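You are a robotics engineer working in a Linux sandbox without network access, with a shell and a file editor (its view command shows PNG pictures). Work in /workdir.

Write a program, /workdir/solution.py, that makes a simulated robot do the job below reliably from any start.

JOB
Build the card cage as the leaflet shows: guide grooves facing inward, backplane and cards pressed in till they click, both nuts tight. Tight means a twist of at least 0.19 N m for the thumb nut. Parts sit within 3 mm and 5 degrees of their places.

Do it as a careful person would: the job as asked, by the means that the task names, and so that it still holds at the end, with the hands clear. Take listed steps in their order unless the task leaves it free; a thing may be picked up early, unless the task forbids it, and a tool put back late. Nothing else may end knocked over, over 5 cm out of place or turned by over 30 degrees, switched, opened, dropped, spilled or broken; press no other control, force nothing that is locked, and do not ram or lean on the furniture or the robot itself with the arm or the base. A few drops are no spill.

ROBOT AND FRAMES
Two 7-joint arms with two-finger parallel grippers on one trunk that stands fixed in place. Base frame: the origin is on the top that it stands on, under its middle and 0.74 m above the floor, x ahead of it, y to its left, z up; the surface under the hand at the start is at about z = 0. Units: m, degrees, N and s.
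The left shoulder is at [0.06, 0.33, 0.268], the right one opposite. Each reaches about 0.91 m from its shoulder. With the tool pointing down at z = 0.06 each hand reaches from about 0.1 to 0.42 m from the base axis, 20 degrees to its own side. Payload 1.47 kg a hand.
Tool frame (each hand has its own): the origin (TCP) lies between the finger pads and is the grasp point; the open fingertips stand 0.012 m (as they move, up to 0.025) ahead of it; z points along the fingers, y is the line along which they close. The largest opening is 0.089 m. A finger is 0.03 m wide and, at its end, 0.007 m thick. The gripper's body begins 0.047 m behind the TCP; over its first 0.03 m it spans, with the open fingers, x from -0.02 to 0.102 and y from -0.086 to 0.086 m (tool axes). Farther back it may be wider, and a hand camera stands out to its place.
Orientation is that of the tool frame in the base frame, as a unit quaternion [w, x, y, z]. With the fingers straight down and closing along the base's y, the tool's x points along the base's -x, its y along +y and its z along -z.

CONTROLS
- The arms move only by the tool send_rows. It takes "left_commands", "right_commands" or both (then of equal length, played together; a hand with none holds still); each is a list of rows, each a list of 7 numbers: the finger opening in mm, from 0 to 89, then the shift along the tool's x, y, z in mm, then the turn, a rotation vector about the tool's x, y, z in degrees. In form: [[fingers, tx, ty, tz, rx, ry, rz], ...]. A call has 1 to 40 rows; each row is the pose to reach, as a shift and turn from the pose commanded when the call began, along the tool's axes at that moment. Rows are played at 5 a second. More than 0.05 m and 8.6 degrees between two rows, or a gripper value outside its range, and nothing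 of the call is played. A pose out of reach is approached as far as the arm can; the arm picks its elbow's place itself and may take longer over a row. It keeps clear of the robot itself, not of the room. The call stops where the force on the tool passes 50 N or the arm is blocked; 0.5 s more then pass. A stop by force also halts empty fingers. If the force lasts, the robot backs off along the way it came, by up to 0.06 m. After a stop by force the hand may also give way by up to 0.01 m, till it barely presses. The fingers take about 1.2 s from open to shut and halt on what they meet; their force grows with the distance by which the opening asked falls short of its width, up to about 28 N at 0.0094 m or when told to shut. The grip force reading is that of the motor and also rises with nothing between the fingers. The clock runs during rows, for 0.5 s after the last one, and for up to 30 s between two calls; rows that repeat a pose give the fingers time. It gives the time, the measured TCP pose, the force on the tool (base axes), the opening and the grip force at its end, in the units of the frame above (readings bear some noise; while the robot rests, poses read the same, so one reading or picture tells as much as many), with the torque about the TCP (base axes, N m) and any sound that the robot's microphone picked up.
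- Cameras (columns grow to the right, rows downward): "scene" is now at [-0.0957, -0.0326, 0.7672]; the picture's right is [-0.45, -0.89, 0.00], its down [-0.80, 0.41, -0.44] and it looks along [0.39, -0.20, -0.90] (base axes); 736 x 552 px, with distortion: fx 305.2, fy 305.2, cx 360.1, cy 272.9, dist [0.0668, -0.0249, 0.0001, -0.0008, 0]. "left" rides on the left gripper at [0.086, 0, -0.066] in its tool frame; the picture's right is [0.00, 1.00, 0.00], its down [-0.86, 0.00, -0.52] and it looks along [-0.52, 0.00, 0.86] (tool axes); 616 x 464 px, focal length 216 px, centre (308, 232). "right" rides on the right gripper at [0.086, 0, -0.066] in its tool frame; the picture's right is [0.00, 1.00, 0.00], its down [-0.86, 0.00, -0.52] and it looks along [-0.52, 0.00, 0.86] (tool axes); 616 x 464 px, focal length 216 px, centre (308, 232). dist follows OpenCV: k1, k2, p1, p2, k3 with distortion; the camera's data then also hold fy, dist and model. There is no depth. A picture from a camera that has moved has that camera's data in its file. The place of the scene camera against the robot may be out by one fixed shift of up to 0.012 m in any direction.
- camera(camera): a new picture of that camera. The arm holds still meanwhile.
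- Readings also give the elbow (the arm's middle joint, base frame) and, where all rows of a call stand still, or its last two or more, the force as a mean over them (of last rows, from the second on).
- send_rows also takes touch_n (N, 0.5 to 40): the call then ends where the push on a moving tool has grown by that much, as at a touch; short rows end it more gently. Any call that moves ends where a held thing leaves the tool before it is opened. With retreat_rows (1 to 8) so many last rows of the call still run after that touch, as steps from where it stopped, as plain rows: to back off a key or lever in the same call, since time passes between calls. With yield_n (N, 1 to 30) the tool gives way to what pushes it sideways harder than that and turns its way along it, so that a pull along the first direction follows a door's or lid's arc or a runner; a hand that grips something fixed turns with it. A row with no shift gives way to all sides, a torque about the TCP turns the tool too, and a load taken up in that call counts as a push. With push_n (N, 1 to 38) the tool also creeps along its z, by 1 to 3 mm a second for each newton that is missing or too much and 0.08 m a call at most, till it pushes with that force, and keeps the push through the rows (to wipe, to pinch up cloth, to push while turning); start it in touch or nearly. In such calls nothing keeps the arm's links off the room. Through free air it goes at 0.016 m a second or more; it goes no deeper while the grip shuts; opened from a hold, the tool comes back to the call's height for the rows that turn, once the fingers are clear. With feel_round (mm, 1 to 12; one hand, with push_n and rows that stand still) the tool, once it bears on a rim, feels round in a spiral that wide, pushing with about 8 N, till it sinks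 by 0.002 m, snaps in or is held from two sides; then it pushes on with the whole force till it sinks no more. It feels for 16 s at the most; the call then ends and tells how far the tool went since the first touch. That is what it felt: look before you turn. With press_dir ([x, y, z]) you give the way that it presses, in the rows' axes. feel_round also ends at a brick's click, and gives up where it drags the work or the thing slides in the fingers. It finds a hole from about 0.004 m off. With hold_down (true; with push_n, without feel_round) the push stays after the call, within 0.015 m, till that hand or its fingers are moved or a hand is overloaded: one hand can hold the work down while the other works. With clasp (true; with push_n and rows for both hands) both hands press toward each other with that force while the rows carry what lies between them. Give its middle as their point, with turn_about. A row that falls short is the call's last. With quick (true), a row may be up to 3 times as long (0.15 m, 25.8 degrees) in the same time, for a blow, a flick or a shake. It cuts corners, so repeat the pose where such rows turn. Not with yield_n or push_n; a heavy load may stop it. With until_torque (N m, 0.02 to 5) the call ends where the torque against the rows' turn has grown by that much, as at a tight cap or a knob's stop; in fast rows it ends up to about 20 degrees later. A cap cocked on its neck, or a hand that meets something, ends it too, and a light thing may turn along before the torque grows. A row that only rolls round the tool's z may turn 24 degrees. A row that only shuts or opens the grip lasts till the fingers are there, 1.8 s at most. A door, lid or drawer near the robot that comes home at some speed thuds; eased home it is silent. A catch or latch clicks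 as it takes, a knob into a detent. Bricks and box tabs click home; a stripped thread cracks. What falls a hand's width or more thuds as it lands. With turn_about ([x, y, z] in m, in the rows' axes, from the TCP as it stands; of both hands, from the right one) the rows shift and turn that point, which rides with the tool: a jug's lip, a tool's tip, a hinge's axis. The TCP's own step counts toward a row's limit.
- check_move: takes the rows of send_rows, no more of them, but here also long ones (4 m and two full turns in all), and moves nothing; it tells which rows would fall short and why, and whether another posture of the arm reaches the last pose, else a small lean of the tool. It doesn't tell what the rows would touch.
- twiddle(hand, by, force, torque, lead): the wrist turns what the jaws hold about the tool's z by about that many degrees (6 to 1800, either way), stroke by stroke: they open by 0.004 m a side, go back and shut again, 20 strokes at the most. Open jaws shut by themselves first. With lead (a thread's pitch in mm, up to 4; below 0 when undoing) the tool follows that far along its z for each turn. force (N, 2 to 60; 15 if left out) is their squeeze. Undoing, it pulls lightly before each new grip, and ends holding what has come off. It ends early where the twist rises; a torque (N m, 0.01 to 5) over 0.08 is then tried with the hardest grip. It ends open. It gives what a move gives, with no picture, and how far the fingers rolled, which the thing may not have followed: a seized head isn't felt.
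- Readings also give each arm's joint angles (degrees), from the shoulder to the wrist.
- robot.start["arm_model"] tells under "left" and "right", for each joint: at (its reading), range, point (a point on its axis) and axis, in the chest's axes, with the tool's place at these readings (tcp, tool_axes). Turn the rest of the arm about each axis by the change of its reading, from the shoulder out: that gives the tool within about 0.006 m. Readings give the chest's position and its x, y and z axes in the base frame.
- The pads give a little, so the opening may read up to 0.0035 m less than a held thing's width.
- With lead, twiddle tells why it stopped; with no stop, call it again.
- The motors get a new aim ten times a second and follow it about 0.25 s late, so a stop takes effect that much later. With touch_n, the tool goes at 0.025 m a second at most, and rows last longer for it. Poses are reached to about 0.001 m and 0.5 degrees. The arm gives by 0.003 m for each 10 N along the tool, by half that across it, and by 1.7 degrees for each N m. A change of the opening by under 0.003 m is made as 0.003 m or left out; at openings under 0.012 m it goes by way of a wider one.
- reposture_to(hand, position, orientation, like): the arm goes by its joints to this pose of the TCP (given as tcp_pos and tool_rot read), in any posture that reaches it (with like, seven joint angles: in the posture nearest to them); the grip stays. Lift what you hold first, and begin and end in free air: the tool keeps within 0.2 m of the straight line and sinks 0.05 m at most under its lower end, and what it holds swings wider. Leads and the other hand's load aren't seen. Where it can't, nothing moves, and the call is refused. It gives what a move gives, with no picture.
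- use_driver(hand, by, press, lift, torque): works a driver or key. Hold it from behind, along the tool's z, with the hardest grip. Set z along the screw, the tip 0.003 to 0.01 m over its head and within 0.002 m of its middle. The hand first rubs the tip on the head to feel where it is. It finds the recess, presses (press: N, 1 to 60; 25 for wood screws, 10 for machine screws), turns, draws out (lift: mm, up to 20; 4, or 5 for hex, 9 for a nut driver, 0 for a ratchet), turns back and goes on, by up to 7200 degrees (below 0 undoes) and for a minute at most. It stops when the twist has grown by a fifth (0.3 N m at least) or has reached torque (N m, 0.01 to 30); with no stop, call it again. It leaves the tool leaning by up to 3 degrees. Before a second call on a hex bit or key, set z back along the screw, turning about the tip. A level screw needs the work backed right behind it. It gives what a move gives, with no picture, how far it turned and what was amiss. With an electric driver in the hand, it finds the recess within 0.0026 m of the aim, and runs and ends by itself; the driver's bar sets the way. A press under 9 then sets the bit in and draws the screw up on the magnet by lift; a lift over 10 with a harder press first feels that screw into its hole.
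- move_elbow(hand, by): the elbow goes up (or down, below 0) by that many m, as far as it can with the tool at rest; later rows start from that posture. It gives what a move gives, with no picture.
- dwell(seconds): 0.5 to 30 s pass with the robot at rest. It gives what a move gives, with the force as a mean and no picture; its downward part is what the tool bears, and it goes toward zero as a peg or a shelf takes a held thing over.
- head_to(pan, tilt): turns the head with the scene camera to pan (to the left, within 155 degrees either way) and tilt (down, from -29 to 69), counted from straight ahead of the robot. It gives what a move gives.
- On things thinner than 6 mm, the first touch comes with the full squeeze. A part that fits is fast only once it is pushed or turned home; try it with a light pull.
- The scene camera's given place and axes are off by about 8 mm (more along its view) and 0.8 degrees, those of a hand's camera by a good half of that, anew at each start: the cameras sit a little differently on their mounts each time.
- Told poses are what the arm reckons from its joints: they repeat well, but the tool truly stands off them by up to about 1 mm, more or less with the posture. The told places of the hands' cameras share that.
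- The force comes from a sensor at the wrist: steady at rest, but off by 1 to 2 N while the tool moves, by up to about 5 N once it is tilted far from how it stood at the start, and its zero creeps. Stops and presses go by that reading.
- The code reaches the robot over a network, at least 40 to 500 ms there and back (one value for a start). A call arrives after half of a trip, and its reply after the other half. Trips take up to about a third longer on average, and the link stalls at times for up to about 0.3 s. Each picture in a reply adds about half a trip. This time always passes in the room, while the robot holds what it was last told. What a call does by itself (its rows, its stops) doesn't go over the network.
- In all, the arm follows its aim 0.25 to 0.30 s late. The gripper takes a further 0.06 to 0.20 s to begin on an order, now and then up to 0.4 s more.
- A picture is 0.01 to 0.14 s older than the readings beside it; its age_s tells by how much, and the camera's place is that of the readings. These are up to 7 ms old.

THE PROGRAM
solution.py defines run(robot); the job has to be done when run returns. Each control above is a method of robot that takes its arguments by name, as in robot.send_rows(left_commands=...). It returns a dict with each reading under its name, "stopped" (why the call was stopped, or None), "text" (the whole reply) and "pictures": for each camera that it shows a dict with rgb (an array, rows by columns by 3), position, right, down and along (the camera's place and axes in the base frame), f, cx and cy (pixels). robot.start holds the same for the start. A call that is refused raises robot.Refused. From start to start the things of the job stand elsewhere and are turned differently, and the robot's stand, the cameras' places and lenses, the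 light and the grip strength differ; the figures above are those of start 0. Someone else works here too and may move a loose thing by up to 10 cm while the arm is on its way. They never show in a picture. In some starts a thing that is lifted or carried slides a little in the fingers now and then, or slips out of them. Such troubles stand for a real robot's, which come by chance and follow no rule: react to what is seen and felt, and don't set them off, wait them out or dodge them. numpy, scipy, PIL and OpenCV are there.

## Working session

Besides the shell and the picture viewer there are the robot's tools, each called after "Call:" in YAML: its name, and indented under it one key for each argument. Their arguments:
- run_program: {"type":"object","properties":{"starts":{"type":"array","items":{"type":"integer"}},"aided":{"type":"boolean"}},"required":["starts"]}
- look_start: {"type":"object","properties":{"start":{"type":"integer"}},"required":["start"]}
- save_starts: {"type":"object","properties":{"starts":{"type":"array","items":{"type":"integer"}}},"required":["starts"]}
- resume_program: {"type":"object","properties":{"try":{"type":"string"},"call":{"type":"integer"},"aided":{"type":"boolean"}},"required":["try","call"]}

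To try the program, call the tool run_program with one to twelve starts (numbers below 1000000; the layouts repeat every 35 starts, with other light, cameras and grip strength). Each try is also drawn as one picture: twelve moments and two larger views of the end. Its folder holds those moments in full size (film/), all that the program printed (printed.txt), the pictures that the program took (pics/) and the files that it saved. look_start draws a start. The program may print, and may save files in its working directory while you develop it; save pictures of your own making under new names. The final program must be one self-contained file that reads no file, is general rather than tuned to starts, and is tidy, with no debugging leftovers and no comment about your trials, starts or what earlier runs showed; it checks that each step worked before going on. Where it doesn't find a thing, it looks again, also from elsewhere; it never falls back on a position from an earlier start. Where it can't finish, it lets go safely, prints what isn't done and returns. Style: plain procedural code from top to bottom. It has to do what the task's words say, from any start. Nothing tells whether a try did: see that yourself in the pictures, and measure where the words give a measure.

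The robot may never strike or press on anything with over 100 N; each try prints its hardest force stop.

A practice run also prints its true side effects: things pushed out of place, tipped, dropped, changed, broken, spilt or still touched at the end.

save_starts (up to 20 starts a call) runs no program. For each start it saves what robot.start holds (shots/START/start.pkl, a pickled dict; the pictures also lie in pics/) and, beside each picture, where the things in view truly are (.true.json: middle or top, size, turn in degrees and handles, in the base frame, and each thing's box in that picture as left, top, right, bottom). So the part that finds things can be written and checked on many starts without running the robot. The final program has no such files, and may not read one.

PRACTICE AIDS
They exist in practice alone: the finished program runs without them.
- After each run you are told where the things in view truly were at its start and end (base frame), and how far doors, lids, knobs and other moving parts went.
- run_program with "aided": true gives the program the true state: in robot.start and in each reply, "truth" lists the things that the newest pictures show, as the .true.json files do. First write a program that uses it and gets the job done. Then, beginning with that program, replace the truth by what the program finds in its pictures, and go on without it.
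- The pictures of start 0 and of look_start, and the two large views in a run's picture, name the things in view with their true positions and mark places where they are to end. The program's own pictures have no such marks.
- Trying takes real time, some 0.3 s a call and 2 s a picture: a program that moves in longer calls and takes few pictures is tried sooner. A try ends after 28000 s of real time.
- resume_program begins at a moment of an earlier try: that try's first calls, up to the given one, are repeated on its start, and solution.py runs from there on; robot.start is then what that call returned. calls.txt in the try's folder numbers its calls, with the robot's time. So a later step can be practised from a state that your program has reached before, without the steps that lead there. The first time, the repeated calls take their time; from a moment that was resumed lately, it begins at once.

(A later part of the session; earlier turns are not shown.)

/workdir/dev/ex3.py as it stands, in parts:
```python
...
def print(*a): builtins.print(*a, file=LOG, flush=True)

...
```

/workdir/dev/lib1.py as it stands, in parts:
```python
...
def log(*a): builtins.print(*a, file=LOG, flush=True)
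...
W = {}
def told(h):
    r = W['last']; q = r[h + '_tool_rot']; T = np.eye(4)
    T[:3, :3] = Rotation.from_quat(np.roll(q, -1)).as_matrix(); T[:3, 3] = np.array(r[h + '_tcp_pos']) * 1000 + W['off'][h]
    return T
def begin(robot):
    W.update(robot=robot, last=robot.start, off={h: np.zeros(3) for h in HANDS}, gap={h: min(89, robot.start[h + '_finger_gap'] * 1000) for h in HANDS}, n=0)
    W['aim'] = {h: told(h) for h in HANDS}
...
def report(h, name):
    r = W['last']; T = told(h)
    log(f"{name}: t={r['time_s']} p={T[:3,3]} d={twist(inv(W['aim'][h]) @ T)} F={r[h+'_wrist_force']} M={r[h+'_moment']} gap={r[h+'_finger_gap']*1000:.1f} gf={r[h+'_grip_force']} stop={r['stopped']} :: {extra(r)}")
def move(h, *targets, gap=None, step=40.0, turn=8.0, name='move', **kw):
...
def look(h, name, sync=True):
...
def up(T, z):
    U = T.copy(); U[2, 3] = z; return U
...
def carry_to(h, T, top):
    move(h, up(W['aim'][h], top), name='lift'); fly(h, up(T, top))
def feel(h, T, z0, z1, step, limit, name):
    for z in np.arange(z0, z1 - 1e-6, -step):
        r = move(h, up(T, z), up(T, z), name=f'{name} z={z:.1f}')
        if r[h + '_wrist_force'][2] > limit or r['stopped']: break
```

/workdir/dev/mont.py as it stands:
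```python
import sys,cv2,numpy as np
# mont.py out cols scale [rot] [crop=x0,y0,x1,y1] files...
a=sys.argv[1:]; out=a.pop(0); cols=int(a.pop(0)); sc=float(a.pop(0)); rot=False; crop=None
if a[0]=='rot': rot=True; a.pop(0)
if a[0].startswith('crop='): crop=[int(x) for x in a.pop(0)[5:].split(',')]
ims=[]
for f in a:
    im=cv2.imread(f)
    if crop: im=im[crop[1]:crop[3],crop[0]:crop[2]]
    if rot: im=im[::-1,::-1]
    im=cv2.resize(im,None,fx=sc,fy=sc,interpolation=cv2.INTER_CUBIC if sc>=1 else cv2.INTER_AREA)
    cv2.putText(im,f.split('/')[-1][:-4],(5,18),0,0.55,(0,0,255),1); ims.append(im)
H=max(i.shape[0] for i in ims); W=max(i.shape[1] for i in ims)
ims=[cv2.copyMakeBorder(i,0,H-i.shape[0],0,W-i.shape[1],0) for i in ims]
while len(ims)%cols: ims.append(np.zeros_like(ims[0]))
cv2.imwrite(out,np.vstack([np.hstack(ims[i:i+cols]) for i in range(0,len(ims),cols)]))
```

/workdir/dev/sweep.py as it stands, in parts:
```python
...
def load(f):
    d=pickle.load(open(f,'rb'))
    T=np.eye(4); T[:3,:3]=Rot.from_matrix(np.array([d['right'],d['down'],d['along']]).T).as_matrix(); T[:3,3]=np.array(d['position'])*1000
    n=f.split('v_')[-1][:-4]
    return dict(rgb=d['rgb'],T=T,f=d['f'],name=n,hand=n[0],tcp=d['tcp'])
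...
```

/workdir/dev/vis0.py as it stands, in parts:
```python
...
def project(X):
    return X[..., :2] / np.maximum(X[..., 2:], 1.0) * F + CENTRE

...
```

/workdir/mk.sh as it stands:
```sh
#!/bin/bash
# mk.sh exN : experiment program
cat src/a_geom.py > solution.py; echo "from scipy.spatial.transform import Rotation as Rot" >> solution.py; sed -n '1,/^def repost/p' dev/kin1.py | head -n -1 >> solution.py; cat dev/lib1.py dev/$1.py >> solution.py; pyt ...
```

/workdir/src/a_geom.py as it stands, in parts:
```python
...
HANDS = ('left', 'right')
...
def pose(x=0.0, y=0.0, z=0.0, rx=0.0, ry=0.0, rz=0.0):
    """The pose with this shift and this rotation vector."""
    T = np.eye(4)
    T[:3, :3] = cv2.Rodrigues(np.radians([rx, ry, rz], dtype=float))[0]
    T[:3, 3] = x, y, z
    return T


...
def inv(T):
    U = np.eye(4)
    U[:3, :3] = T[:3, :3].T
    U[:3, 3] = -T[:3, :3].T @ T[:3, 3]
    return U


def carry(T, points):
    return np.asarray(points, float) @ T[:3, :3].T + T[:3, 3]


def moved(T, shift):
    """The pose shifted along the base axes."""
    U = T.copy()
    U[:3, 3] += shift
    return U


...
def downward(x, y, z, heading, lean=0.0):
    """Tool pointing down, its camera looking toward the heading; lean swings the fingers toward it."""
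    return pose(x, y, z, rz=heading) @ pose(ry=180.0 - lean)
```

View /workdir/pics/a.png

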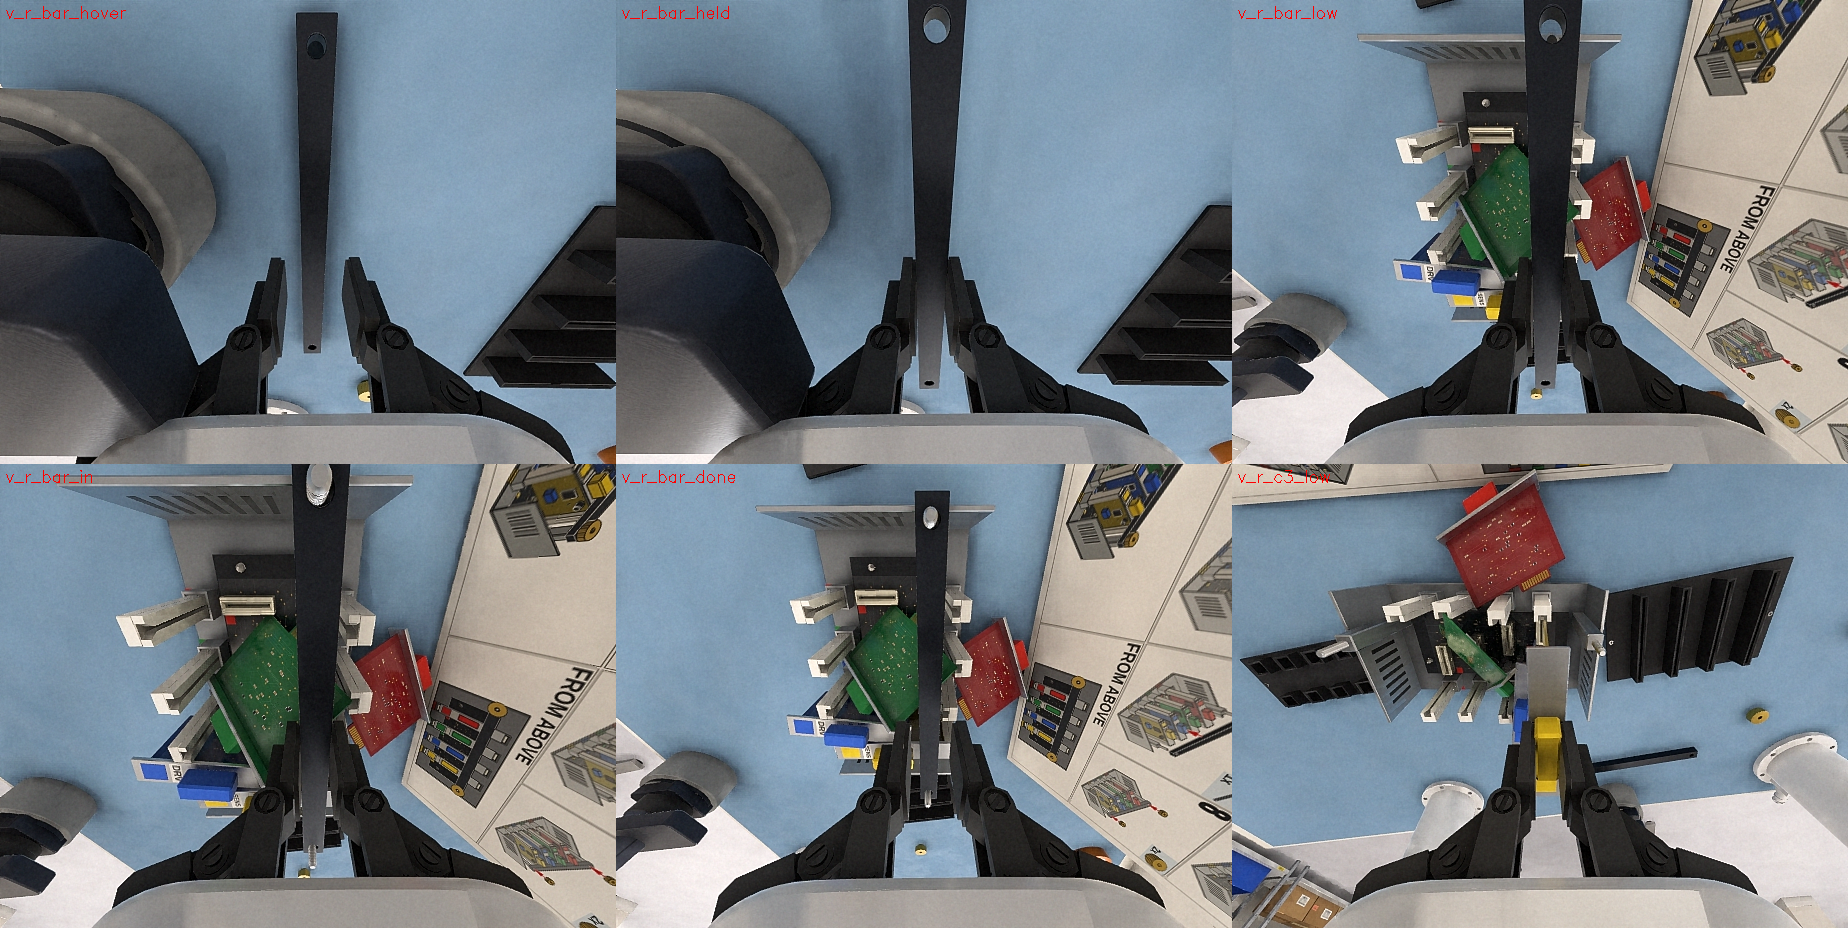

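```bash
cd /workdir; cat > dev/ex6.py <<'E'
def tw(h, **kw):
    W['last'] = W['robot'].twiddle(hand=h, **kw); report(h, f'twiddle {kw}'); log('   q', W['last'][h + '_joint angles'], [k for k in W['last'] if not k.startswith(HANDS)]); W['aim'][h] = told(h)
    return W['last']
def run(robot):
    begin(robot)
    h = 'right'
    C = pose(374.09, 144.45, 0, rz=-100.19)
    for k, (N, s) in enumerate([((306.17, -319.14), 1), ((183.0, -228.7), -1)]):
        head = np.degrees(np.arctan2(N[1] + 330, N[0] - 60)) + 180
        A = downward(*N, 28, head)
        carry_to(h, A, 220)
        move(h, moved(A, (0, 0, 25)), gap=45); look(h, f'n{k}_hover')
        move(h, moved(A, (0, 0, 25)))
        move(h, A, step=10, touch_n=6, name='down')
        move(h, gap=0, name='shut')
        move(h, moved(A, (0, 0, 30)), step=10, name='pull'); look(h, f'n{k}_held')
        p = carry(C, [104 * s, 30, 128 + 28])
        T = downward(*p, np.degrees(np.arctan2(p[1] + 330, p[0] - 60)) + 180)
        carry_to(h, T, 220)
        move(h, moved(T, (0, 0, 12))); look(h, f'n{k}_low')
        move(h, moved(T, (0, 0, 12)))
        feel(h, T, T[2, 3] + 4, T[2, 3] - 10, 1, 5, 'nut'); look(h, f'n{k}_on', False)
        tw(h, by=360, lead=1.0); look(h, f'n{k}_t0', False)
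        for j in range(5):
            r = tw(h, by=1440 if k == 0 else 1800, lead=1.0, torque=0.25 if k == 0 else 0.35); look(h, f'n{k}_t{j + 1}', False)
            if 'twist' in r['text'] or 'tight' in r['text']: break
        move(h, gap=45); move(h, up(W['aim'][h], 190)); look(h, f'n{k}_done')
E
./mk.sh ex6
```

```text
(no output)
```

Call:
resume_program:
  try: "008_start9"
  call: 340
  aided: true

```text
start 9: the program ran to its end; ended at 739 s after 79 calls; force stops 0; side effects: none; picture: runs/009_start9/film.png
truly, at the start (base frame, m): cage chassis middle [0.374, 0.145, 0.064], turned -101.0 degrees; card guide middle [0.349, 0.455, 0.048], turned 90.0 degrees; card guide middle [0.349, 0.415, 0.048], turned 90.0 degrees; card guide middle [0.349, 0.375, 0.048], turned 90.0 degrees; card guide middle [0.349, 0.335, 0.048], turned 90.0 degrees; card guide middle [0.401, 0.455, 0.048], turned -90.0 degrees; card guide middle [0.401, 0.415, 0.048], turned -90.0 degrees; card guide middle [0.401, 0.375, 0.048], turned -90.0 degrees; card guide middle [0.401, 0.335, 0.048], turned -90.0 degrees; hold-down bar middle [0.111, -0.035, 0.006], turned -88.0 degrees; backplane middle [0.279, 0.57, 0.008], turned -154.0 degrees; red card middle [0.345, -0.122, 0.053], turned -90.0 degrees; green card middle [0.345, -0.034, 0.053], turned -90.0 degrees; blue card middle [0.345, -0.166, 0.053], turned -90.0 degrees; yellow card middle [0.345, -0.078, 0.053], turned -90.0 degrees; thumb nut middle [0.307, -0.319, 0.007], turned 68.0 degrees
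truly, at the end (base frame, m): cage chassis middle [0.374, 0.145, 0.064], turned -100.0 degrees; card guide middle [0.334, 0.213, 0.053], turned 80.0 degrees; card guide middle [0.326, 0.174, 0.053], turned 78.0 degrees; card guide middle [0.318, 0.134, 0.053], turned 80.0 degrees; card guide middle [0.312, 0.095, 0.053], turned 79.0 degrees; card guide middle [0.436, 0.194, 0.053], turned -100.0 degrees; card guide middle [0.43, 0.155, 0.053], turned -100.0 degrees; card guide middle [0.42, 0.115, 0.053], turned -100.0 degrees; card guide middle [0.414, 0.076, 0.053], turned -100.0 degrees; hold-down bar middle [0.405, 0.14, 0.109], turned -100.0 degrees; backplane middle [0.374, 0.145, 0.022], turned -101.0 degrees; red card middle [0.47, 0.105, 0.025], turned -165.0 degrees; green card middle [0.372, 0.153, 0.065], turned -61.0 degrees; blue card middle [0.328, 0.108, 0.065], turned -107.0 degrees; yellow card middle [0.363, 0.086, 0.07], turned -100.0 degrees; thumb nut middle [0.385, 0.037, 0.122], turned 102.0 degrees
```

```bash
cd /workdir; R=$(ls -d runs/*/ | tail -1); cut -c1-600 $R/log.txt | grep -v sync | sed 's/p=\[[^]]* \([-0-9.]\+\) *\] d=/z=\1 d=/; s/stops so far.*//'
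```

```text
lift: t=477.7 z=219.6 d=[-0.35 -0.24  0.4  -0.01 -0.16 -0.  ] F=[0.4, 0.5, 0.0] M=[-0.08, 0.08, 0.01] gap=22.4 gf=0.1 stop=None :: 
fly q7=0: t=480.2 z=219.5 d=[-0.48  0.24  0.5  -0.    0.   -0.11] F=[0.4, 0.5, 0.2] M=[-0.07, 0.08, 0.01] gap=22.4 gf=0.1 stop=None :: 
move: t=482.1 z=52.6 d=[-0.35 -0.46  0.4   0.12 -0.23  0.01] F=[0.3, 0.5, -0.1] M=[-0.07, 0.07, 0.01] gap=45.2 gf=0.2 stop=None :: 
move: t=483.6 z=52.82 d=[ 0.4  -0.08  0.18  0.11  0.    0.01] F=[0.3, 0.6, 0.1] M=[-0.09, 0.05, 0.01] gap=45.2 gf=0.2 stop=None :: 
down: t=485.4 z=27.62 d=[ 0.38  0.52  0.38  0.12 -0.11  0.01] F=[0.3, 0.3, 0.1] M=[-0.04, 0.05, 0.01] gap=45.2 gf=0.2 stop=None :: 
shut: t=487.1 z=27.72 d=[0.48 0.52 0.28 0.11 0.   0.01] F=[0.3, 0.3, 0.0] M=[-0.04, 0.05, 0.0] gap=24.8 gf=27.9 stop=None :: 
pull: t=488.8 z=58.02 d=[ 0.28  0.51 -0.02  0.11  0.    0.01] F=[0.5, 0.4, -0.4] M=[-0.07, 0.09, 0.0] gap=24.8 gf=27.8 stop=None :: 
lift: t=491.2 z=220.16 d=[-1.37 -0.66 -0.15 -0.1  -0.01  0.08] F=[0.4, 0.3, -0.4] M=[-0.06, 0.08, 0.01] gap=24.8 gf=28.5 stop=None :: 
fly q7=0: t=493.2 z=219.06 d=[ 0.71 -1.17  0.94 -0.1  -0.05  0.02] F=[0.4, 0.4, -0.4] M=[-0.06, 0.08, 0.0] gap=24.8 gf=27.8 stop=None :: 
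move: t=494.5 z=168.36 d=[ 0.07  0.07 -0.36 -0.1  -0.05  0.02] F=[0.3, 0.4, -0.3] M=[-0.07, 0.06, 0.0] gap=24.8 gf=27.6 stop=None :: 
move: t=496.0 z=166.58 d=[-0.44 -0.04  1.42 -0.1  -0.05  0.02] F=[0.6, 0.5, -0.3] M=[-0.08, 0.1, 0.0] gap=24.8 gf=27.9 stop=None :: 
nut z=160.0: t=497.3 z=159.58 d=[ 0.07 -0.22  0.42 -0.1  -0.05  0.02] F=[0.4, 0.6, -0.3] M=[-0.09, 0.07, 0.01] gap=24.8 gf=27.6 stop=None :: 
nut z=159.0: t=498.5 z=157.98 d=[-0.3  -0.03  1.02 -0.1  -0.05  0.02] F=[0.2, 0.6, -0.5] M=[-0.1, 0.04, 0.01] gap=24.8 gf=28.0 stop=None :: 
nut z=158.0: t=499.8 z=156.68 d=[-0.22 -0.24  1.32 -0.1  -0.05  0.02] F=[0.4, 0.6, -0.1] M=[-0.09, 0.07, 0.01] gap=24.8 gf=28.1 stop=None :: 
nut z=157.0: t=501.0 z=155.38 d=[-0.08 -0.23  1.62 -0.1  -0.05  0.02] F=[0.2, 0.4, -0.4] M=[-0.06, 0.05, 0.01] gap=24.8 gf=27.8 stop=None :: 
nut z=156.0: t=502.3 z=155.48 d=[-0.08 -0.23  0.52 -0.1  -0.05  0.02] F=[0.2, 0.5, -0.3] M=[-0.07, 0.04, 0.0] gap=24.8 gf=28.0 stop=None :: 
nut z=155.0: t=503.5 z=154.68 d=[-0.23  0.04  0.32 -0.1  -0.05  0.02] F=[0.2, 0.5, -0.5] M=[-0.08, 0.05, 0.0] gap=24.8 gf=28.2 stop=None :: 
nut z=154.0: t=504.8 z=153.38 d=[-0.36 -0.25  0.62 -0.1  -0.05  0.02] F=[0.3, 0.5, -0.3] M=[-0.07, 0.06, 0.01] gap=24.8 gf=27.5 stop=None :: 
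nut z=153.0: t=506.0 z=152.18 d=[-0.14 -0.3   0.82 -0.1  -0.05  0.02] F=[0.5, 0.4, -0.4] M=[-0.06, 0.08, 0.0] gap=24.8 gf=27.3 stop=None :: 
nut z=152.0: t=507.3 z=150.88 d=[-0.08 -0.09  1.12 -0.1  -0.05  0.02] F=[0.5, 0.3, -0.3] M=[-0.05, 0.09, 0.0] gap=24.8 gf=28.3 stop=None :: 
nut z=151.0: t=508.5 z=149.68 d=[-0.08 -0.23  1.32  0.    0.    0.02] F=[0.1, 0.5, -0.2] M=[-0.06, 0.06, 0.01] gap=24.8 gf=28.0 stop=None :: 
nut z=150.0: t=509.8 z=149.48 d=[-0.08 -0.23  0.52 -0.1  -0.05  0.02] F=[0.2, 0.4, -0.1] M=[-0.05, 0.07, 0.01] gap=24.8 gf=28.2 stop=None :: 
nut z=149.0: t=511.9 z=147.88 d=[-0.27 -0.6   1.12 -0.1  -0.05  0.02] F=[-2.4, 0.0, -1.2] M=[-0.1, 0.03, 0.02] gap=24.8 gf=27.9 stop=None :: 
nut z=148.0: t=513.1 z=147.88 d=[-0.2  -0.52  0.12 -0.1  -0.05  0.02] F=[-3.1, -0.9, 0.7] M=[-0.11, 0.06, 0.02] gap=24.8 gf=28.5 stop=None :: 
nut z=147.0: t=514.4 z=147.88 d=[-0.2  -0.52 -0.88 -0.01 -0.26  0.02] F=[-3.8, -1.8, 2.4] M=[-0.14, 0.11, 0.0] gap=24.8 gf=28.2 stop=None :: 
nut z=146.0: t=515.6 z=147.88 d=[-0.13 -0.59 -1.88 -0.01 -0.26  0.02] F=[-4.6, -2.6, 4.4] M=[-0.16, 0.12, -0.01] gap=24.8 gf=27.9 stop=None :: 
twiddle {'by': 360, 'lead': 1.0}: t=544.5 z=146.08 d=[-0.55 -0.61 -0.08 -0.3   0.11 -0.08] F=[0.3, 0.3, -0.1] M=[-0.05, 0.05, 0.01] gap=37.2 gf=0.1 stop=None :: 
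   q [38.4, 9.4, 10.6, 120.0, -2.7, 50.7, 2.0] ['stopped', 'text', 'time_s', 'chest position', 'chest axes', 'head pan, tilt', '
twiddle {'by': 1440, 'lead': 1.0, 'torque': 0.25}: t=609.6 z=143.18 d=[ -0.19   0.68   2.9   -1.31  -0.67 150.69] F=[0.1, 0.8, 0.0] M=[-0.12, 0.04, 0.01] gap=37.2 gf=0.1 stop=None :: 
   q [40.8, 10.3, 8.0, 119.0, -1.9, 51.9, 152.0] ['stopped', 'text', 'time_s', 'chest position', 'chest axes', 'head pan, tilt', '
twiddle {'by': 1440, 'lead': 1.0, 'torque': 0.25}: t=678.6 z=141.18 d=[ -0.43   0.48   2.     0.4   -0.26 171.31] F=[0.2, 0.7, -0.3] M=[-0.1, 0.04, 0.0] gap=37.2 gf=0.0 stop=the twist at the wrist rose to the torque asked for :: 
   q [22.9, 11.6, 26.7, 119.0, -7.0, 51.8, -32.9] ['stopped', 'text', 'time_s', 'chest position', 'chest axes', 'head pan, tilt', '
move: t=680.4 z=141.18 d=[0. 0. 0. 0. 0. 0.] F=[0.0, 0.7, -0.3] M=[-0.11, 0.02, 0.0] gap=45.2 gf=0.0 stop=None :: 
move: t=681.6 z=189.88 d=[-0.29  0.22  0.12 -0.08  0.08  0.  ] F=[0.2, 0.4, -0.4] M=[-0.07, 0.04, 0.0] gap=45.2 gf=0.0 stop=None :: 
lift: t=683.9 z=219.34 d=[ 0.02  0.1   0.66  0.01 -0.04  0.02] F=[0.3, 0.6, -0.5] M=[-0.09, 0.06, 0.0] gap=45.2 gf=0.0 stop=None :: 
fly q7=0: t=686.7 z=219.44 d=[-0.03  0.03  0.56 -0.04  0.11 -0.15] F=[0.3, 0.7, -0.3] M=[-0.1, 0.06, 0.01] gap=45.2 gf=0.0 stop=None :: 
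move: t=689.3 z=70.24 d=[  1.07  -0.36 -17.24   0.12  -0.32  -0.15] F=[0.2, 0.6, -0.1] M=[-0.08, 0.05, 0.0] gap=45.2 gf=0.2 stop=None :: right hand out of reach, approached as far as the arm can: row 5 (row 5: joint 2, 4 at its end (1 is at the shoulder); short by 0.017 m and 0.0 degrees) | 
move: t=690.8 z=65.89 d=[  2.56   0.44 -12.89   0.08  -0.22  -0.15] F=[0.1, 0.6, -0.1] M=[-0.09, 0.03, 0.0] gap=45.2 gf=0.0 stop=None :: right hand out of reach, approached as far as the arm can: row 1 (row 1: joint 2, 4 at its end (1 is at the shoulder); short by 0.013 m and 1.0 degrees) | 
down: t=692.2 z=58.09 d=[  4.08   0.01 -30.09   0.06  -0.83  -0.15] F=[0.0, 0.3, -0.1] M=[-0.05, 0.02, 0.01] gap=45.2 gf=0.0 stop=None :: right hand out of reach, approached as far as the arm can: row 2 (row 2: joint 2, 4 at its end (1 is at the shoulder); short by 0.009 m and 0.0 degrees) | 
shut: t=694.0 z=58.09 d=[  4.08   0.01 -30.09   0.06  -0.83  -0.15] F=[0.1, 0.4, -0.2] M=[-0.06, 0.03, 0.01] gap=0.0 gf=22.7 stop=None :: 
pull: t=695.7 z=88.79 d=[  4.52   0.11 -30.79  -0.09  -0.76  -0.15] F=[0.3, 0.4, -0.2] M=[-0.06, 0.06, 0.0] gap=0.0 gf=22.9 stop=None :: 
lift: t=697.9 z=220.17 d=[-0.14  0.01 -0.17 -0.13  0.08  0.06] F=[0.5, 0.6, -0.2] M=[-0.08, 0.09, 0.0] gap=0.0 gf=22.9 stop=None :: 
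fly q7=0: t=701.9 z=219.67 d=[ 0.52 -0.34  0.33  0.1   0.06 -0.09] F=[0.1, 0.6, 0.2] M=[-0.08, 0.03, -0.01] gap=0.0 gf=22.9 stop=None :: 
move: t=703.1 z=167.97 d=[ 0.19  0.45  0.03 -0.    0.   -0.09] F=[0.2, 0.3, 0.2] M=[-0.04, 0.04, 0.0] gap=0.0 gf=22.7 stop=None :: 
move: t=704.6 z=167.53 d=[-0.41 -0.81  0.47 -0.    0.   -0.09] F=[0.1, 0.6, -0.1] M=[-0.09, 0.04, 0.0] gap=0.0 gf=22.5 stop=None :: 
nut z=160.0: t=705.9 z=159.83 d=[-0.16 -0.61  0.17 -0.06  0.1  -0.09] F=[0.1, 0.5, -0.3] M=[-0.07, 0.03, 0.0] gap=0.0 gf=22.8 stop=None :: 
nut z=159.0: t=707.1 z=158.63 d=[-0.22 -0.69  0.37 -0.    0.   -0.09] F=[0.1, 0.5, -0.1] M=[-0.07, 0.03, 0.01] gap=0.0 gf=23.1 stop=None :: 
nut z=158.0: t=708.4 z=157.63 d=[-0.16 -0.61  0.37 -0.    0.   -0.09] F=[0.2, 0.4, -0.1] M=[-0.05, 0.05, 0.0] gap=0.0 gf=22.6 stop=None :: 
nut z=157.0: t=709.6 z=156.33 d=[-0.19 -0.83  0.67 -0.    0.   -0.09] F=[0.1, 0.4, 0.2] M=[-0.07, 0.04, 0.0] gap=0.0 gf=23.0 stop=None :: 
nut z=156.0: t=710.9 z=155.53 d=[-0.02 -0.94  0.47 -0.    0.   -0.09] F=[0.2, 0.4, 0.3] M=[-0.07, 0.06, 0.0] gap=0.0 gf=23.1 stop=None :: 
nut z=155.0: t=712.1 z=154.43 d=[-0.06 -0.44  0.57 -0.    0.   -0.09] F=[0.0, 0.5, 0.0] M=[-0.08, 0.02, 0.0] gap=0.0 gf=22.6 stop=None :: 
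nut z=154.0: t=713.3 z=153.93 d=[ 0.11 -0.55  0.07 -0.06  0.1  -0.09] F=[0.2, 0.6, 0.7] M=[-0.07, 0.03, 0.0] gap=0.0 gf=22.8 stop=None :: 
nut z=153.0: t=714.6 z=153.93 d=[ 0.11 -0.55 -0.93 -0.06  0.1  -0.09] F=[-0.1, 0.3, 2.3] M=[-0.1, 0.04, 0.0] gap=0.0 gf=22.6 stop=None :: 
nut z=152.0: t=715.9 z=153.93 d=[ 0.11 -0.55 -1.93 -0.06  0.1  -0.09] F=[-0.4, -0.5, 3.8] M=[-0.11, 0.06, 0.0] gap=0.0 gf=22.5 stop=None :: 
nut z=151.0: t=717.1 z=153.93 d=[ 0.11 -0.55 -2.93 -0.06  0.1  -0.09] F=[-0.8, -1.2, 5.3] M=[-0.14, 0.08, -0.01] gap=0.0 gf=22.6 stop=None :: 
twiddle {'by': 360, 'lead': 1.0}: t=719.9 z=153.73 d=[-0.64 -0.42 -2.73 -0.    0.   -0.09] F=[0.3, 0.9, 0.4] M=[-0.1, 0.07, 0.0] gap=0.0 gf=22.4 stop=the jaws are shut, and hold nothing :: 
   q [57.6, 46.9, 0.1, 60.8, 0.0, 72.3, -0.1] ['stopped', 'text', 'time_s', 'chest position', 'chest axes', 'head pan, tilt', '
twiddle {'by': 1800, 'lead': 1.0, 'torque': 0.35}: t=722.8 z=153.73 d=[0. 0. 0. 0. 0. 0.] F=[0.3, 0.6, 0.0] M=[-0.1, 0.06, 0.0] gap=0.0 gf=22.8 stop=the jaws are shut, and hold nothing :: 
   q [57.6, 46.9, 0.0, 60.8, 0.0, 72.3, -0.1] ['stopped', 'text', 'time_s', 'chest position', 'chest axes', 'head pan, tilt', '
twiddle {'by': 1800, 'lead': 1.0, 'torque': 0.35}: t=725.5 z=153.73 d=[ 0.08 -0.05  0.    0.    0.    0.  ] F=[0.3, 0.6, 0.0] M=[-0.11, 0.06, 0.0] gap=0.0 gf=23.0 stop=the jaws are shut, and hold nothing :: 
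   q [57.6, 46.9, 0.0, 60.8, 0.0, 72.3, -0.1] ['stopped', 'text', 'time_s', 'chest position', 'chest axes', 'head pan, tilt', '
twiddle {'by': 1800, 'lead': 1.0, 'torque': 0.35}: t=728.4 z=153.73 d=[0. 0. 0. 0. 0. 0.] F=[0.3, 0.6, 0.1] M=[-0.1, 0.07, 0.0] gap=0.0 gf=22.7 stop=the jaws are shut, and hold nothing :: 
   q [57.6, 46.9, 0.0, 60.8, 0.0, 72.3, -0.1] ['stopped', 'text', 'time_s', 'chest position', 'chest axes', 'head pan, tilt', '
twiddle {'by': 1800, 'lead': 1.0, 'torque': 0.35}: t=731.2 z=153.73 d=[0. 0. 0. 0. 0. 0.] F=[0.2, 0.8, 0.0] M=[-0.12, 0.05, 0.0] gap=0.0 gf=22.7 stop=the jaws are shut, and hold nothing :: 
   q [57.6, 46.9, 0.0, 60.8, 0.0, 72.3, -0.1] ['stopped', 'text', 'time_s', 'chest position', 'chest axes', 'head pan, tilt', '
twiddle {'by': 1800, 'lead': 1.0, 'torque': 0.35}: t=734.0 z=153.73 d=[0. 0. 0. 0. 0. 0.] F=[0.4, 0.8, -0.1] M=[-0.12, 0.07, 0.01] gap=0.0 gf=22.4 stop=the jaws are shut, and hold nothing :: 
   q [57.6, 46.9, 0.0, 60.8, 0.0, 72.3, -0.1] ['stopped', 'text', 'time_s', 'chest position', 'chest axes', 'head pan, tilt', '
move: t=736.3 z=154.03 d=[-0.02 -0.22 -0.3   0.1   0.06  0.36] F=[0.3, 0.5, -0.2] M=[-0.07, 0.06, 0.0] gap=44.8 gf=0.1 stop=None :: 
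move: t=738.2 z=189.33 d=[-0.36 -0.01  0.67  0.1   0.06  0.36] F=[0.0, 0.6, -0.3] M=[-0.09, 0.01, 0.0] gap=44.8 gf=0.1 stop=None :: 
```

```bash
cd /workdir; R=runs/009_start9; grep twiddle $R/log.txt | head -3 | sed 's/.*stop=//'; grep -m1 -A0 "   q " $R/log.txt | cut -c1-400; python3 dev/mont.py pics/a.png 3 1 $R/v_r_n0_hover.png $R/v_r_n0_held.png $R/v_r_n0_low.png $R/v_r_n0_on.png $R/v_r_n0_t2.png $R/v_r_n0_done.png
```

```text
None :: stops so far: 1 | fingers rolled: 360.0 | strokes: 4
None :: stops so far: 1 | fingers rolled: 1050.0 | strokes: 7
the twist at the wrist rose to the torque asked for :: stops so far: 1 | fingers rolled: 746.0 | strokes: 7 | stopped: the twist at the wrist rose to the torque asked for
   q [38.4, 9.4, 10.6, 120.0, -2.7, 50.7, 2.0] ['stopped', 'text', 'time_s', 'chest position', 'chest axes', 'head pan, tilt', 'stops so far', 'fingers rolled', 'strokes', 'truth', 'pictures']
```

View /workdir/pics/a.png

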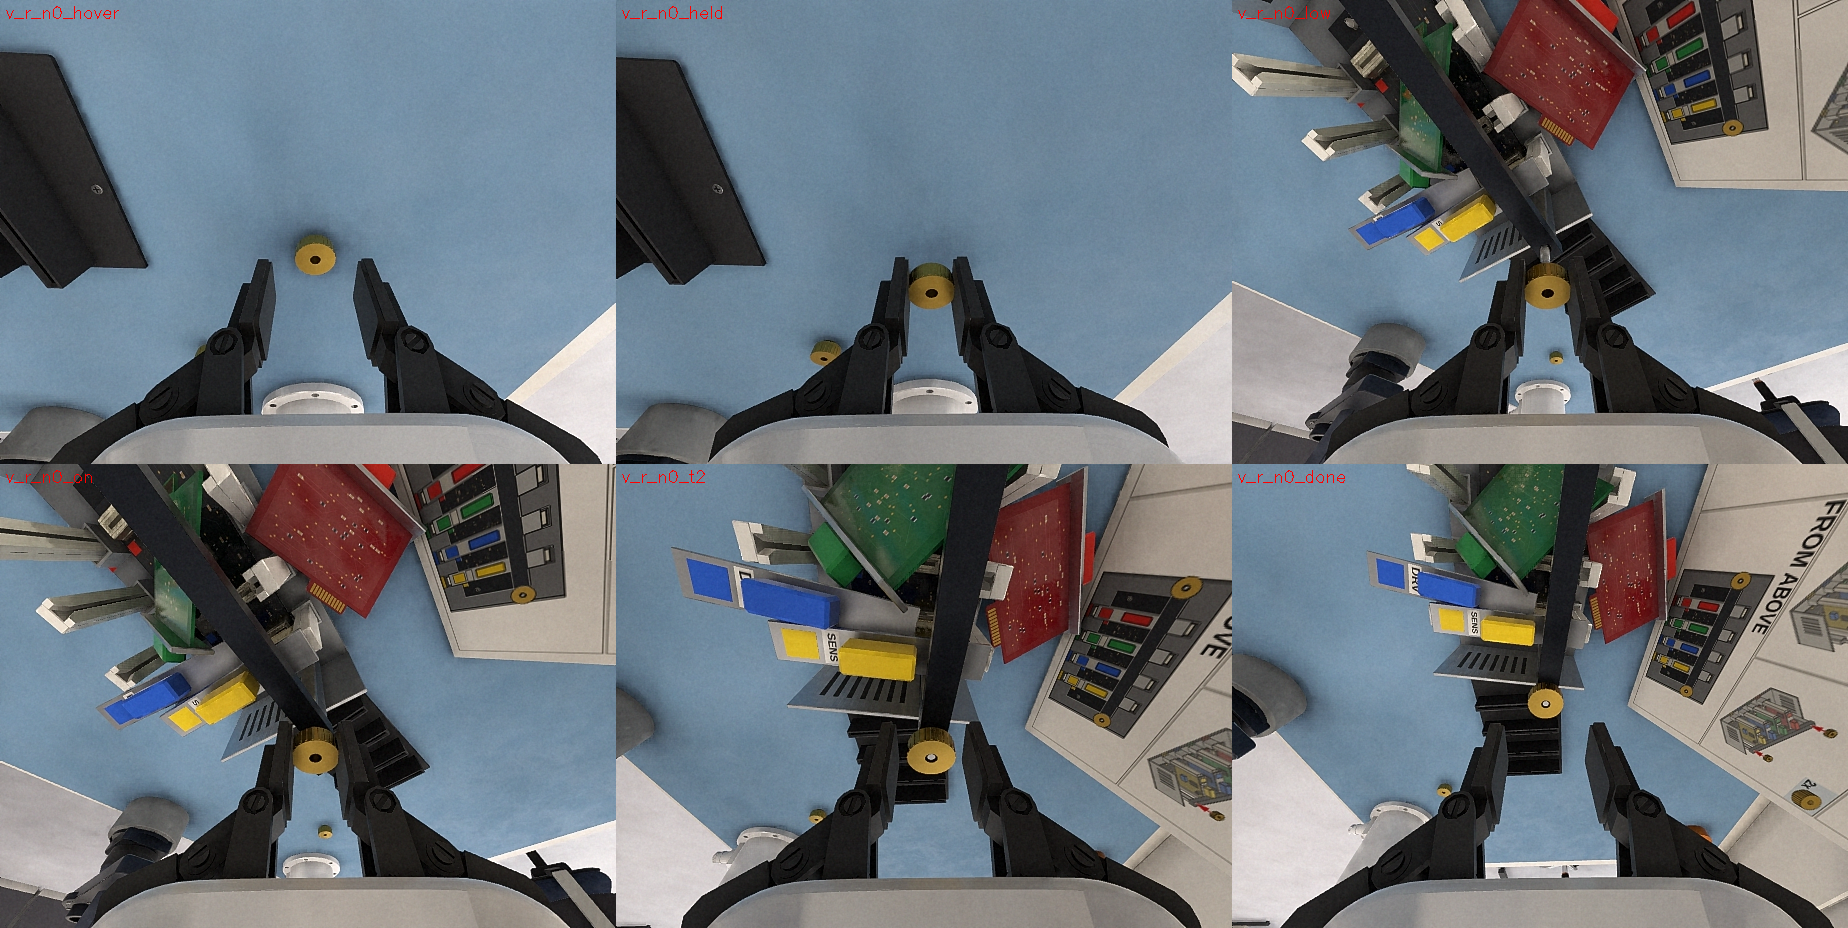

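```bash
cd /workdir; python3 - <<'E'
import pickle,numpy as np
for s in range(35):
    d=pickle.load(open(f'shots/{s}/start.pkl','rb'))
    o=f'{s:2}'
    for h,sy in (('left',330),('right',-330)):
        p=np.array(d[h+'_tcp_pos'])*1000; v=p[:2]-[60,sy]
        o+=f' | {p[0]:4.0f} {p[1]:5.0f} {p[2]:3.0f} r={np.hypot(*v):3.0f} hd={np.degrees(np.arctan2(v[1],v[0])):4.0f} q3={d[h+"_joint angles"][2]:4.0f} q7={d[h+"_joint angles"][6]:4.0f}'
    print(o, d.get('head pan, tilt'))
E
python3 dev/mont.py pics/a.png 3 0.8 shots/6/pics/000_scene.png shots/17/pics/000_scene.png shots/2/pics/000_scene.png shots/15/pics/000_scene.png shots/30/pics/000_scene.png shots/18/pics/000_scene.png
```

```text
 0 |  454   -86 293 r=573 hd= -47 q3=  14 q7=-130 |   68  -730 265 r=401 hd= -89 q3=  -0 q7=  91 [-26.9, 63.8]
 1 |  433   473 310 r=399 hd=  21 q3=  22 q7= 153 |  390    35 356 r=492 hd=  48 q3=   5 q7=-132 [24.8, 62.7]
 2 |  391   -34 291 r=492 hd= -48 q3=   5 q7=-132 |   68  -730 316 r=400 hd= -89 q3=  -1 q7=  91 None
 3 |  462    39 231 r=496 hd= -36 q3=  14 q7=-143 |  418  -397 256 r=364 hd= -11 q3=  41 q7= 152 [-15.3, 66.7]
 4 |  356   341 340 r=296 hd=   2 q3= -36 q7=-151 |  463    13 322 r=529 hd=  40 q3=  11 q7=-138 [2.5, 65.9]
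 5 |  358   515 344 r=350 hd=  32 q3=  17 q7= 140 |  463     9 354 r=527 hd=  40 q3=  11 q7=-138 [29.5, 63.8]
 6 |  390   -30 303 r=488 hd= -48 q3=   6 q7=-132 |  390  -426 293 r=344 hd= -16 q3=  31 q7= 148 [-28.1, 56.4]
 7 |  362   485 345 r=339 hd=  27 q3=  18 q7= 144 |  532     0 279 r=576 hd=  35 q3=  22 q7=-140 [34.6, 68.5]
 8 |  463   -16 285 r=531 hd= -41 q3=   8 q7=-138 |  360  -395 320 r=307 hd= -12 q3=  27 q7= 150 [-32.6, 58.5]
 9 |  382   262 309 r=329 hd= -12 q3= -45 q7=-134 |  389   -52 292 r=431 hd=  40 q3=   4 q7=-140 [14.9, 62.2]
10 |  383   260 339 r=330 hd= -12 q3= -38 q7=-143 |  384   -78 323 r=411 hd=  38 q3=  -4 q7=-141 [-2.1, 64.4]
11 |  459    56 232 r=484 hd= -34 q3=  11 q7=-145 |  478  -398 313 r=423 hd=  -9 q3=  44 q7= 161 [-4.6, 61.5]
12 |  389   -43 301 r=497 hd= -49 q3=   5 q7=-131 |  351  -537 354 r=357 hd= -35 q3=  14 q7= 139 [-24.7, 62.2]
13 |  449   471 312 r=414 hd=  20 q3=  26 q7= 154 |  458    65 259 r=561 hd=  45 q3=   4 q7=-134 [23.7, 62.0]
14 |  361   479 362 r=336 hd=  26 q3=  19 q7= 144 |  463    26 275 r=537 hd=  41 q3=   9 q7=-137 [37.5, 60.1]
15 |  391   472 360 r=360 hd=  23 q3=  10 q7= 153 |  461    29 326 r=539 hd=  42 q3=   8 q7=-137 [23.6, 68.8]
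16 |  387   -61 324 r=509 hd= -50 q3=   5 q7=-130 |  418  -485 263 r=390 hd= -23 q3=  39 q7= 144 [-25.9, 63.8]
17 |  346   514 362 r=340 hd=  33 q3=   3 q7= 146 |  462    28 347 r=539 hd=  42 q3=   8 q7=-137 [20.5, 66.8]
18 |  334   321 355 r=274 hd=  -2 q3= -32 q7=-147 |  462   -14 337 r=512 hd=  38 q3=  11 q7=-141 None
19 |  459   -59 256 r=557 hd= -44 q3=   5 q7=-135 |   68  -731 334 r=401 hd= -89 q3=  -8 q7=  93 [-32.4, 62.6]
20 |  380   414 338 r=330 hd=  15 q3=  17 q7= 156 |  391    24 362 r=484 hd=  47 q3=   5 q7=-133 None
21 |  362   393 315 r=308 hd=  12 q3=  23 q7= 154 |  384    76 313 r=520 hd=  51 q3=   5 q7=-128 [26.4, 64.1]
22 |  376   270 332 r=321 hd= -11 q3= -21 q7=-157 |  462   -26 290 r=503 hd=  37 q3=   9 q7=-142 [7.1, 65.3]
23 |  432   167 290 r=406 hd= -24 q3= -14 q7=-153 |  368  -134 316 r=366 hd=  32 q3= -25 q7=-138 [-3.8, 67.1]
24 |  363   528 362 r=362 hd=  33 q3=  18 q7= 140 |  390    29 356 r=488 hd=  47 q3=   4 q7=-132 [29.5, 63.4]
25 |  428   176 265 r=399 hd= -23 q3= -14 q7=-154 |  426  -181 280 r=395 hd=  22 q3= -50 q7=-139 [10.1, 64.1]
26 |  390   -43 314 r=498 hd= -49 q3=   7 q7=-131 |  410  -492 314 r=386 hd= -25 q3=  30 q7= 145 [-29.6, 61.1]
27 |  351   536 362 r=357 hd=  35 q3=   7 q7= 142 |  488    33 302 r=561 hd=  40 q3=  12 q7=-137 [27.6, 60.6]
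28 |  186   710 359 r=401 hd=  72 q3=  -5 q7= 109 |  462    27 352 r=538 hd=  42 q3=   8 q7=-137 [17.6, 62.3]
29 |  385   479 303 r=358 hd=  25 q3=  29 q7= 143 |  390    37 294 r=494 hd=  48 q3=   5 q7=-132 [23.4, 63.4]
30 |  390   -36 296 r=492 hd= -48 q3=   7 q7=-132 |  410  -470 252 r=378 hd= -22 q3=  32 q7= 147 None
31 |  388   -51 327 r=503 hd= -49 q3=   4 q7=-130 |  359  -531 326 r=360 hd= -34 q3=  16 q7= 140 None
32 |  396   492 362 r=374 hd=  26 q3=  13 q7= 150 |  390    31 361 r=489 hd=  48 q3=   4 q7=-132 [27.1, 64.0]
33 |  359   530 361 r=360 hd=  34 q3=  18 q7= 139 |  389    48 354 r=501 hd=  49 q3=   4 q7=-131 [24.4, 64.9]
34 |  463   -19 337 r=533 hd= -41 q3=   8 q7=-138 |  364  -390 316 r=310 hd= -11 q3=  29 q7= 150 None
```

View /workdir/pics/a.png

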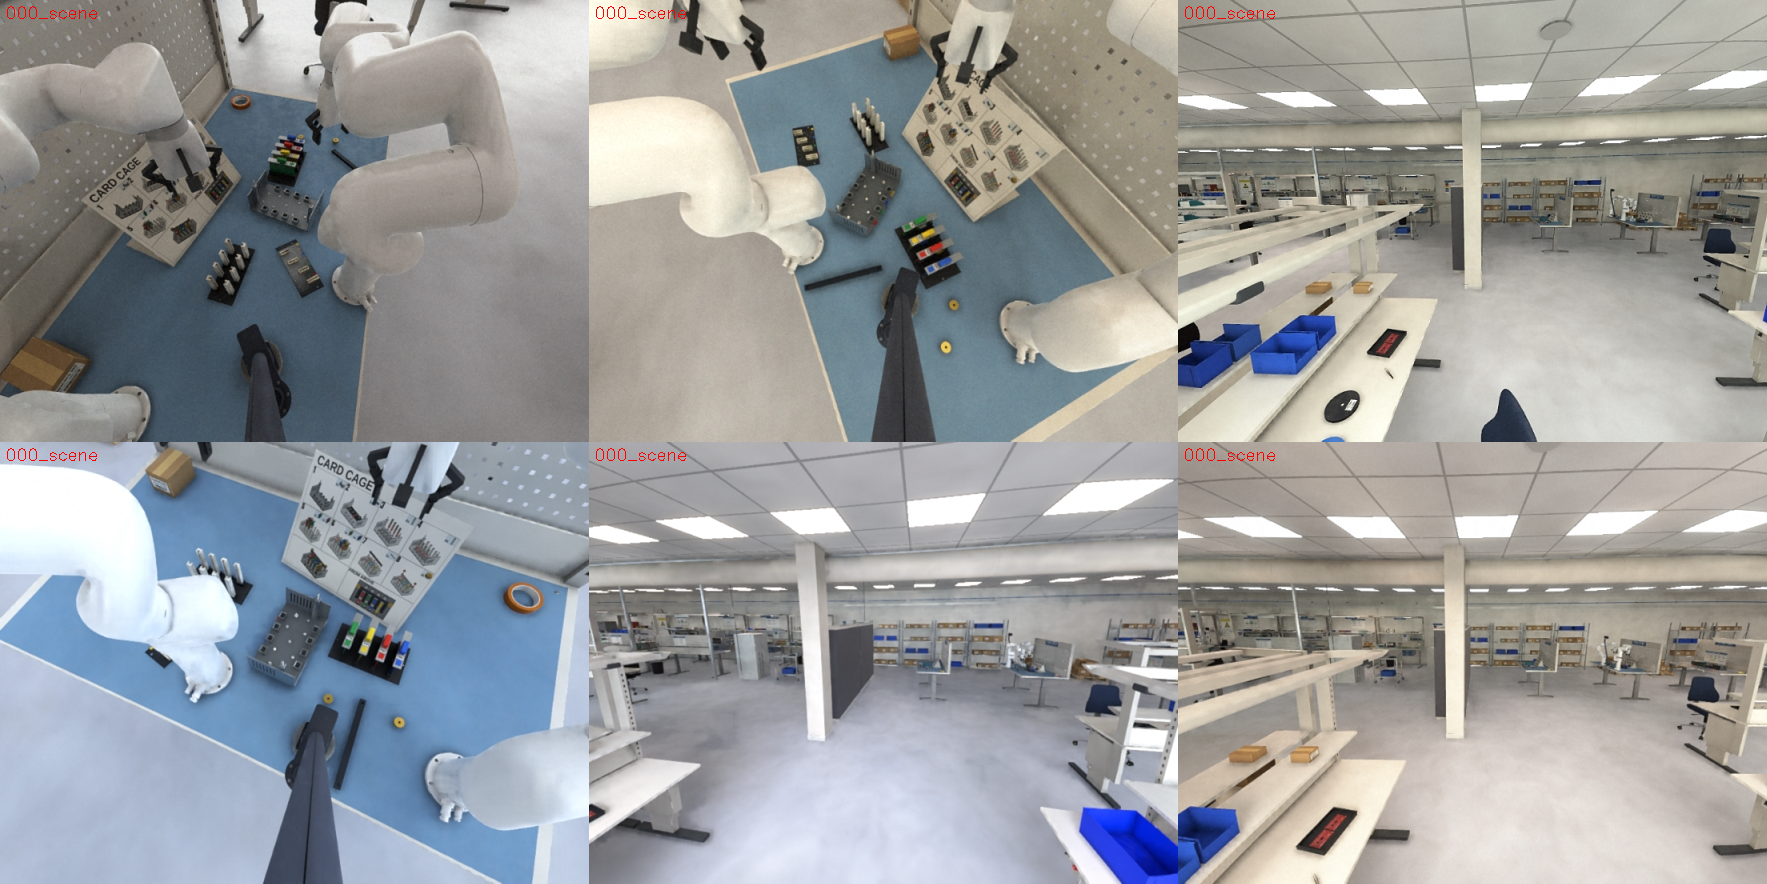

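```bash
cd /workdir/dev; python3 - <<'E'
from pfit import *
D=pickle.load(open('/workdir/dev/D9.pkl','rb'))
MOUNT = np.array([[0, -0.85585, -0.51723, 86.45], [1, 0, 0, 0], [0, -0.51723, 0.85585, -66.1], [0, 0, 0, 1]])
rows=[]
for f,h,g in (('006_start9/v_l_bp0','l',88.8),('007_start9/v_l_bp_hover','l',28)):
    v=load(f'/workdir/runs/{f}.pkl'); Tco=inv(MOUNT@D[h]); tip=12-42.04+np.sqrt(55**2-(g/2-8.95)**2)
    im=np.clip((v['rgb']/255.)**0.55*255,0,255).astype(np.uint8)[:,:,::-1]; s=3
    im=cv2.resize(im,None,fx=s,fy=s,interpolation=cv2.INTER_CUBIC)
    def line(a,b,c):
        p=project(carry(Tco,[a,b])); p=((p+.5)*s-.5).round().astype(int); cv2.line(im,tuple(p[0]),tuple(p[1]),c,1)
    y=g/2
    for yy in (y,y+7):
        line([15,yy,tip],[-15,yy,tip],(0,0,255)); line([15,yy,tip],[15,yy,tip-40],(0,0,255)); line([-15,yy,tip],[-15,yy,tip-40],(0,255,0))
    line([15,y,tip-40],[-15,y,tip-40],(0,255,0))
    line([25,-52,-47],[25,52,-47],(255,0,255));line([20,-52,-47],[20,52,-47],(255,0,0))
    rows.append(im[240*s:,:])
cv2.imwrite('/workdir/pics/a.png',np.vstack(rows))
E
```

```text
(no output)
```

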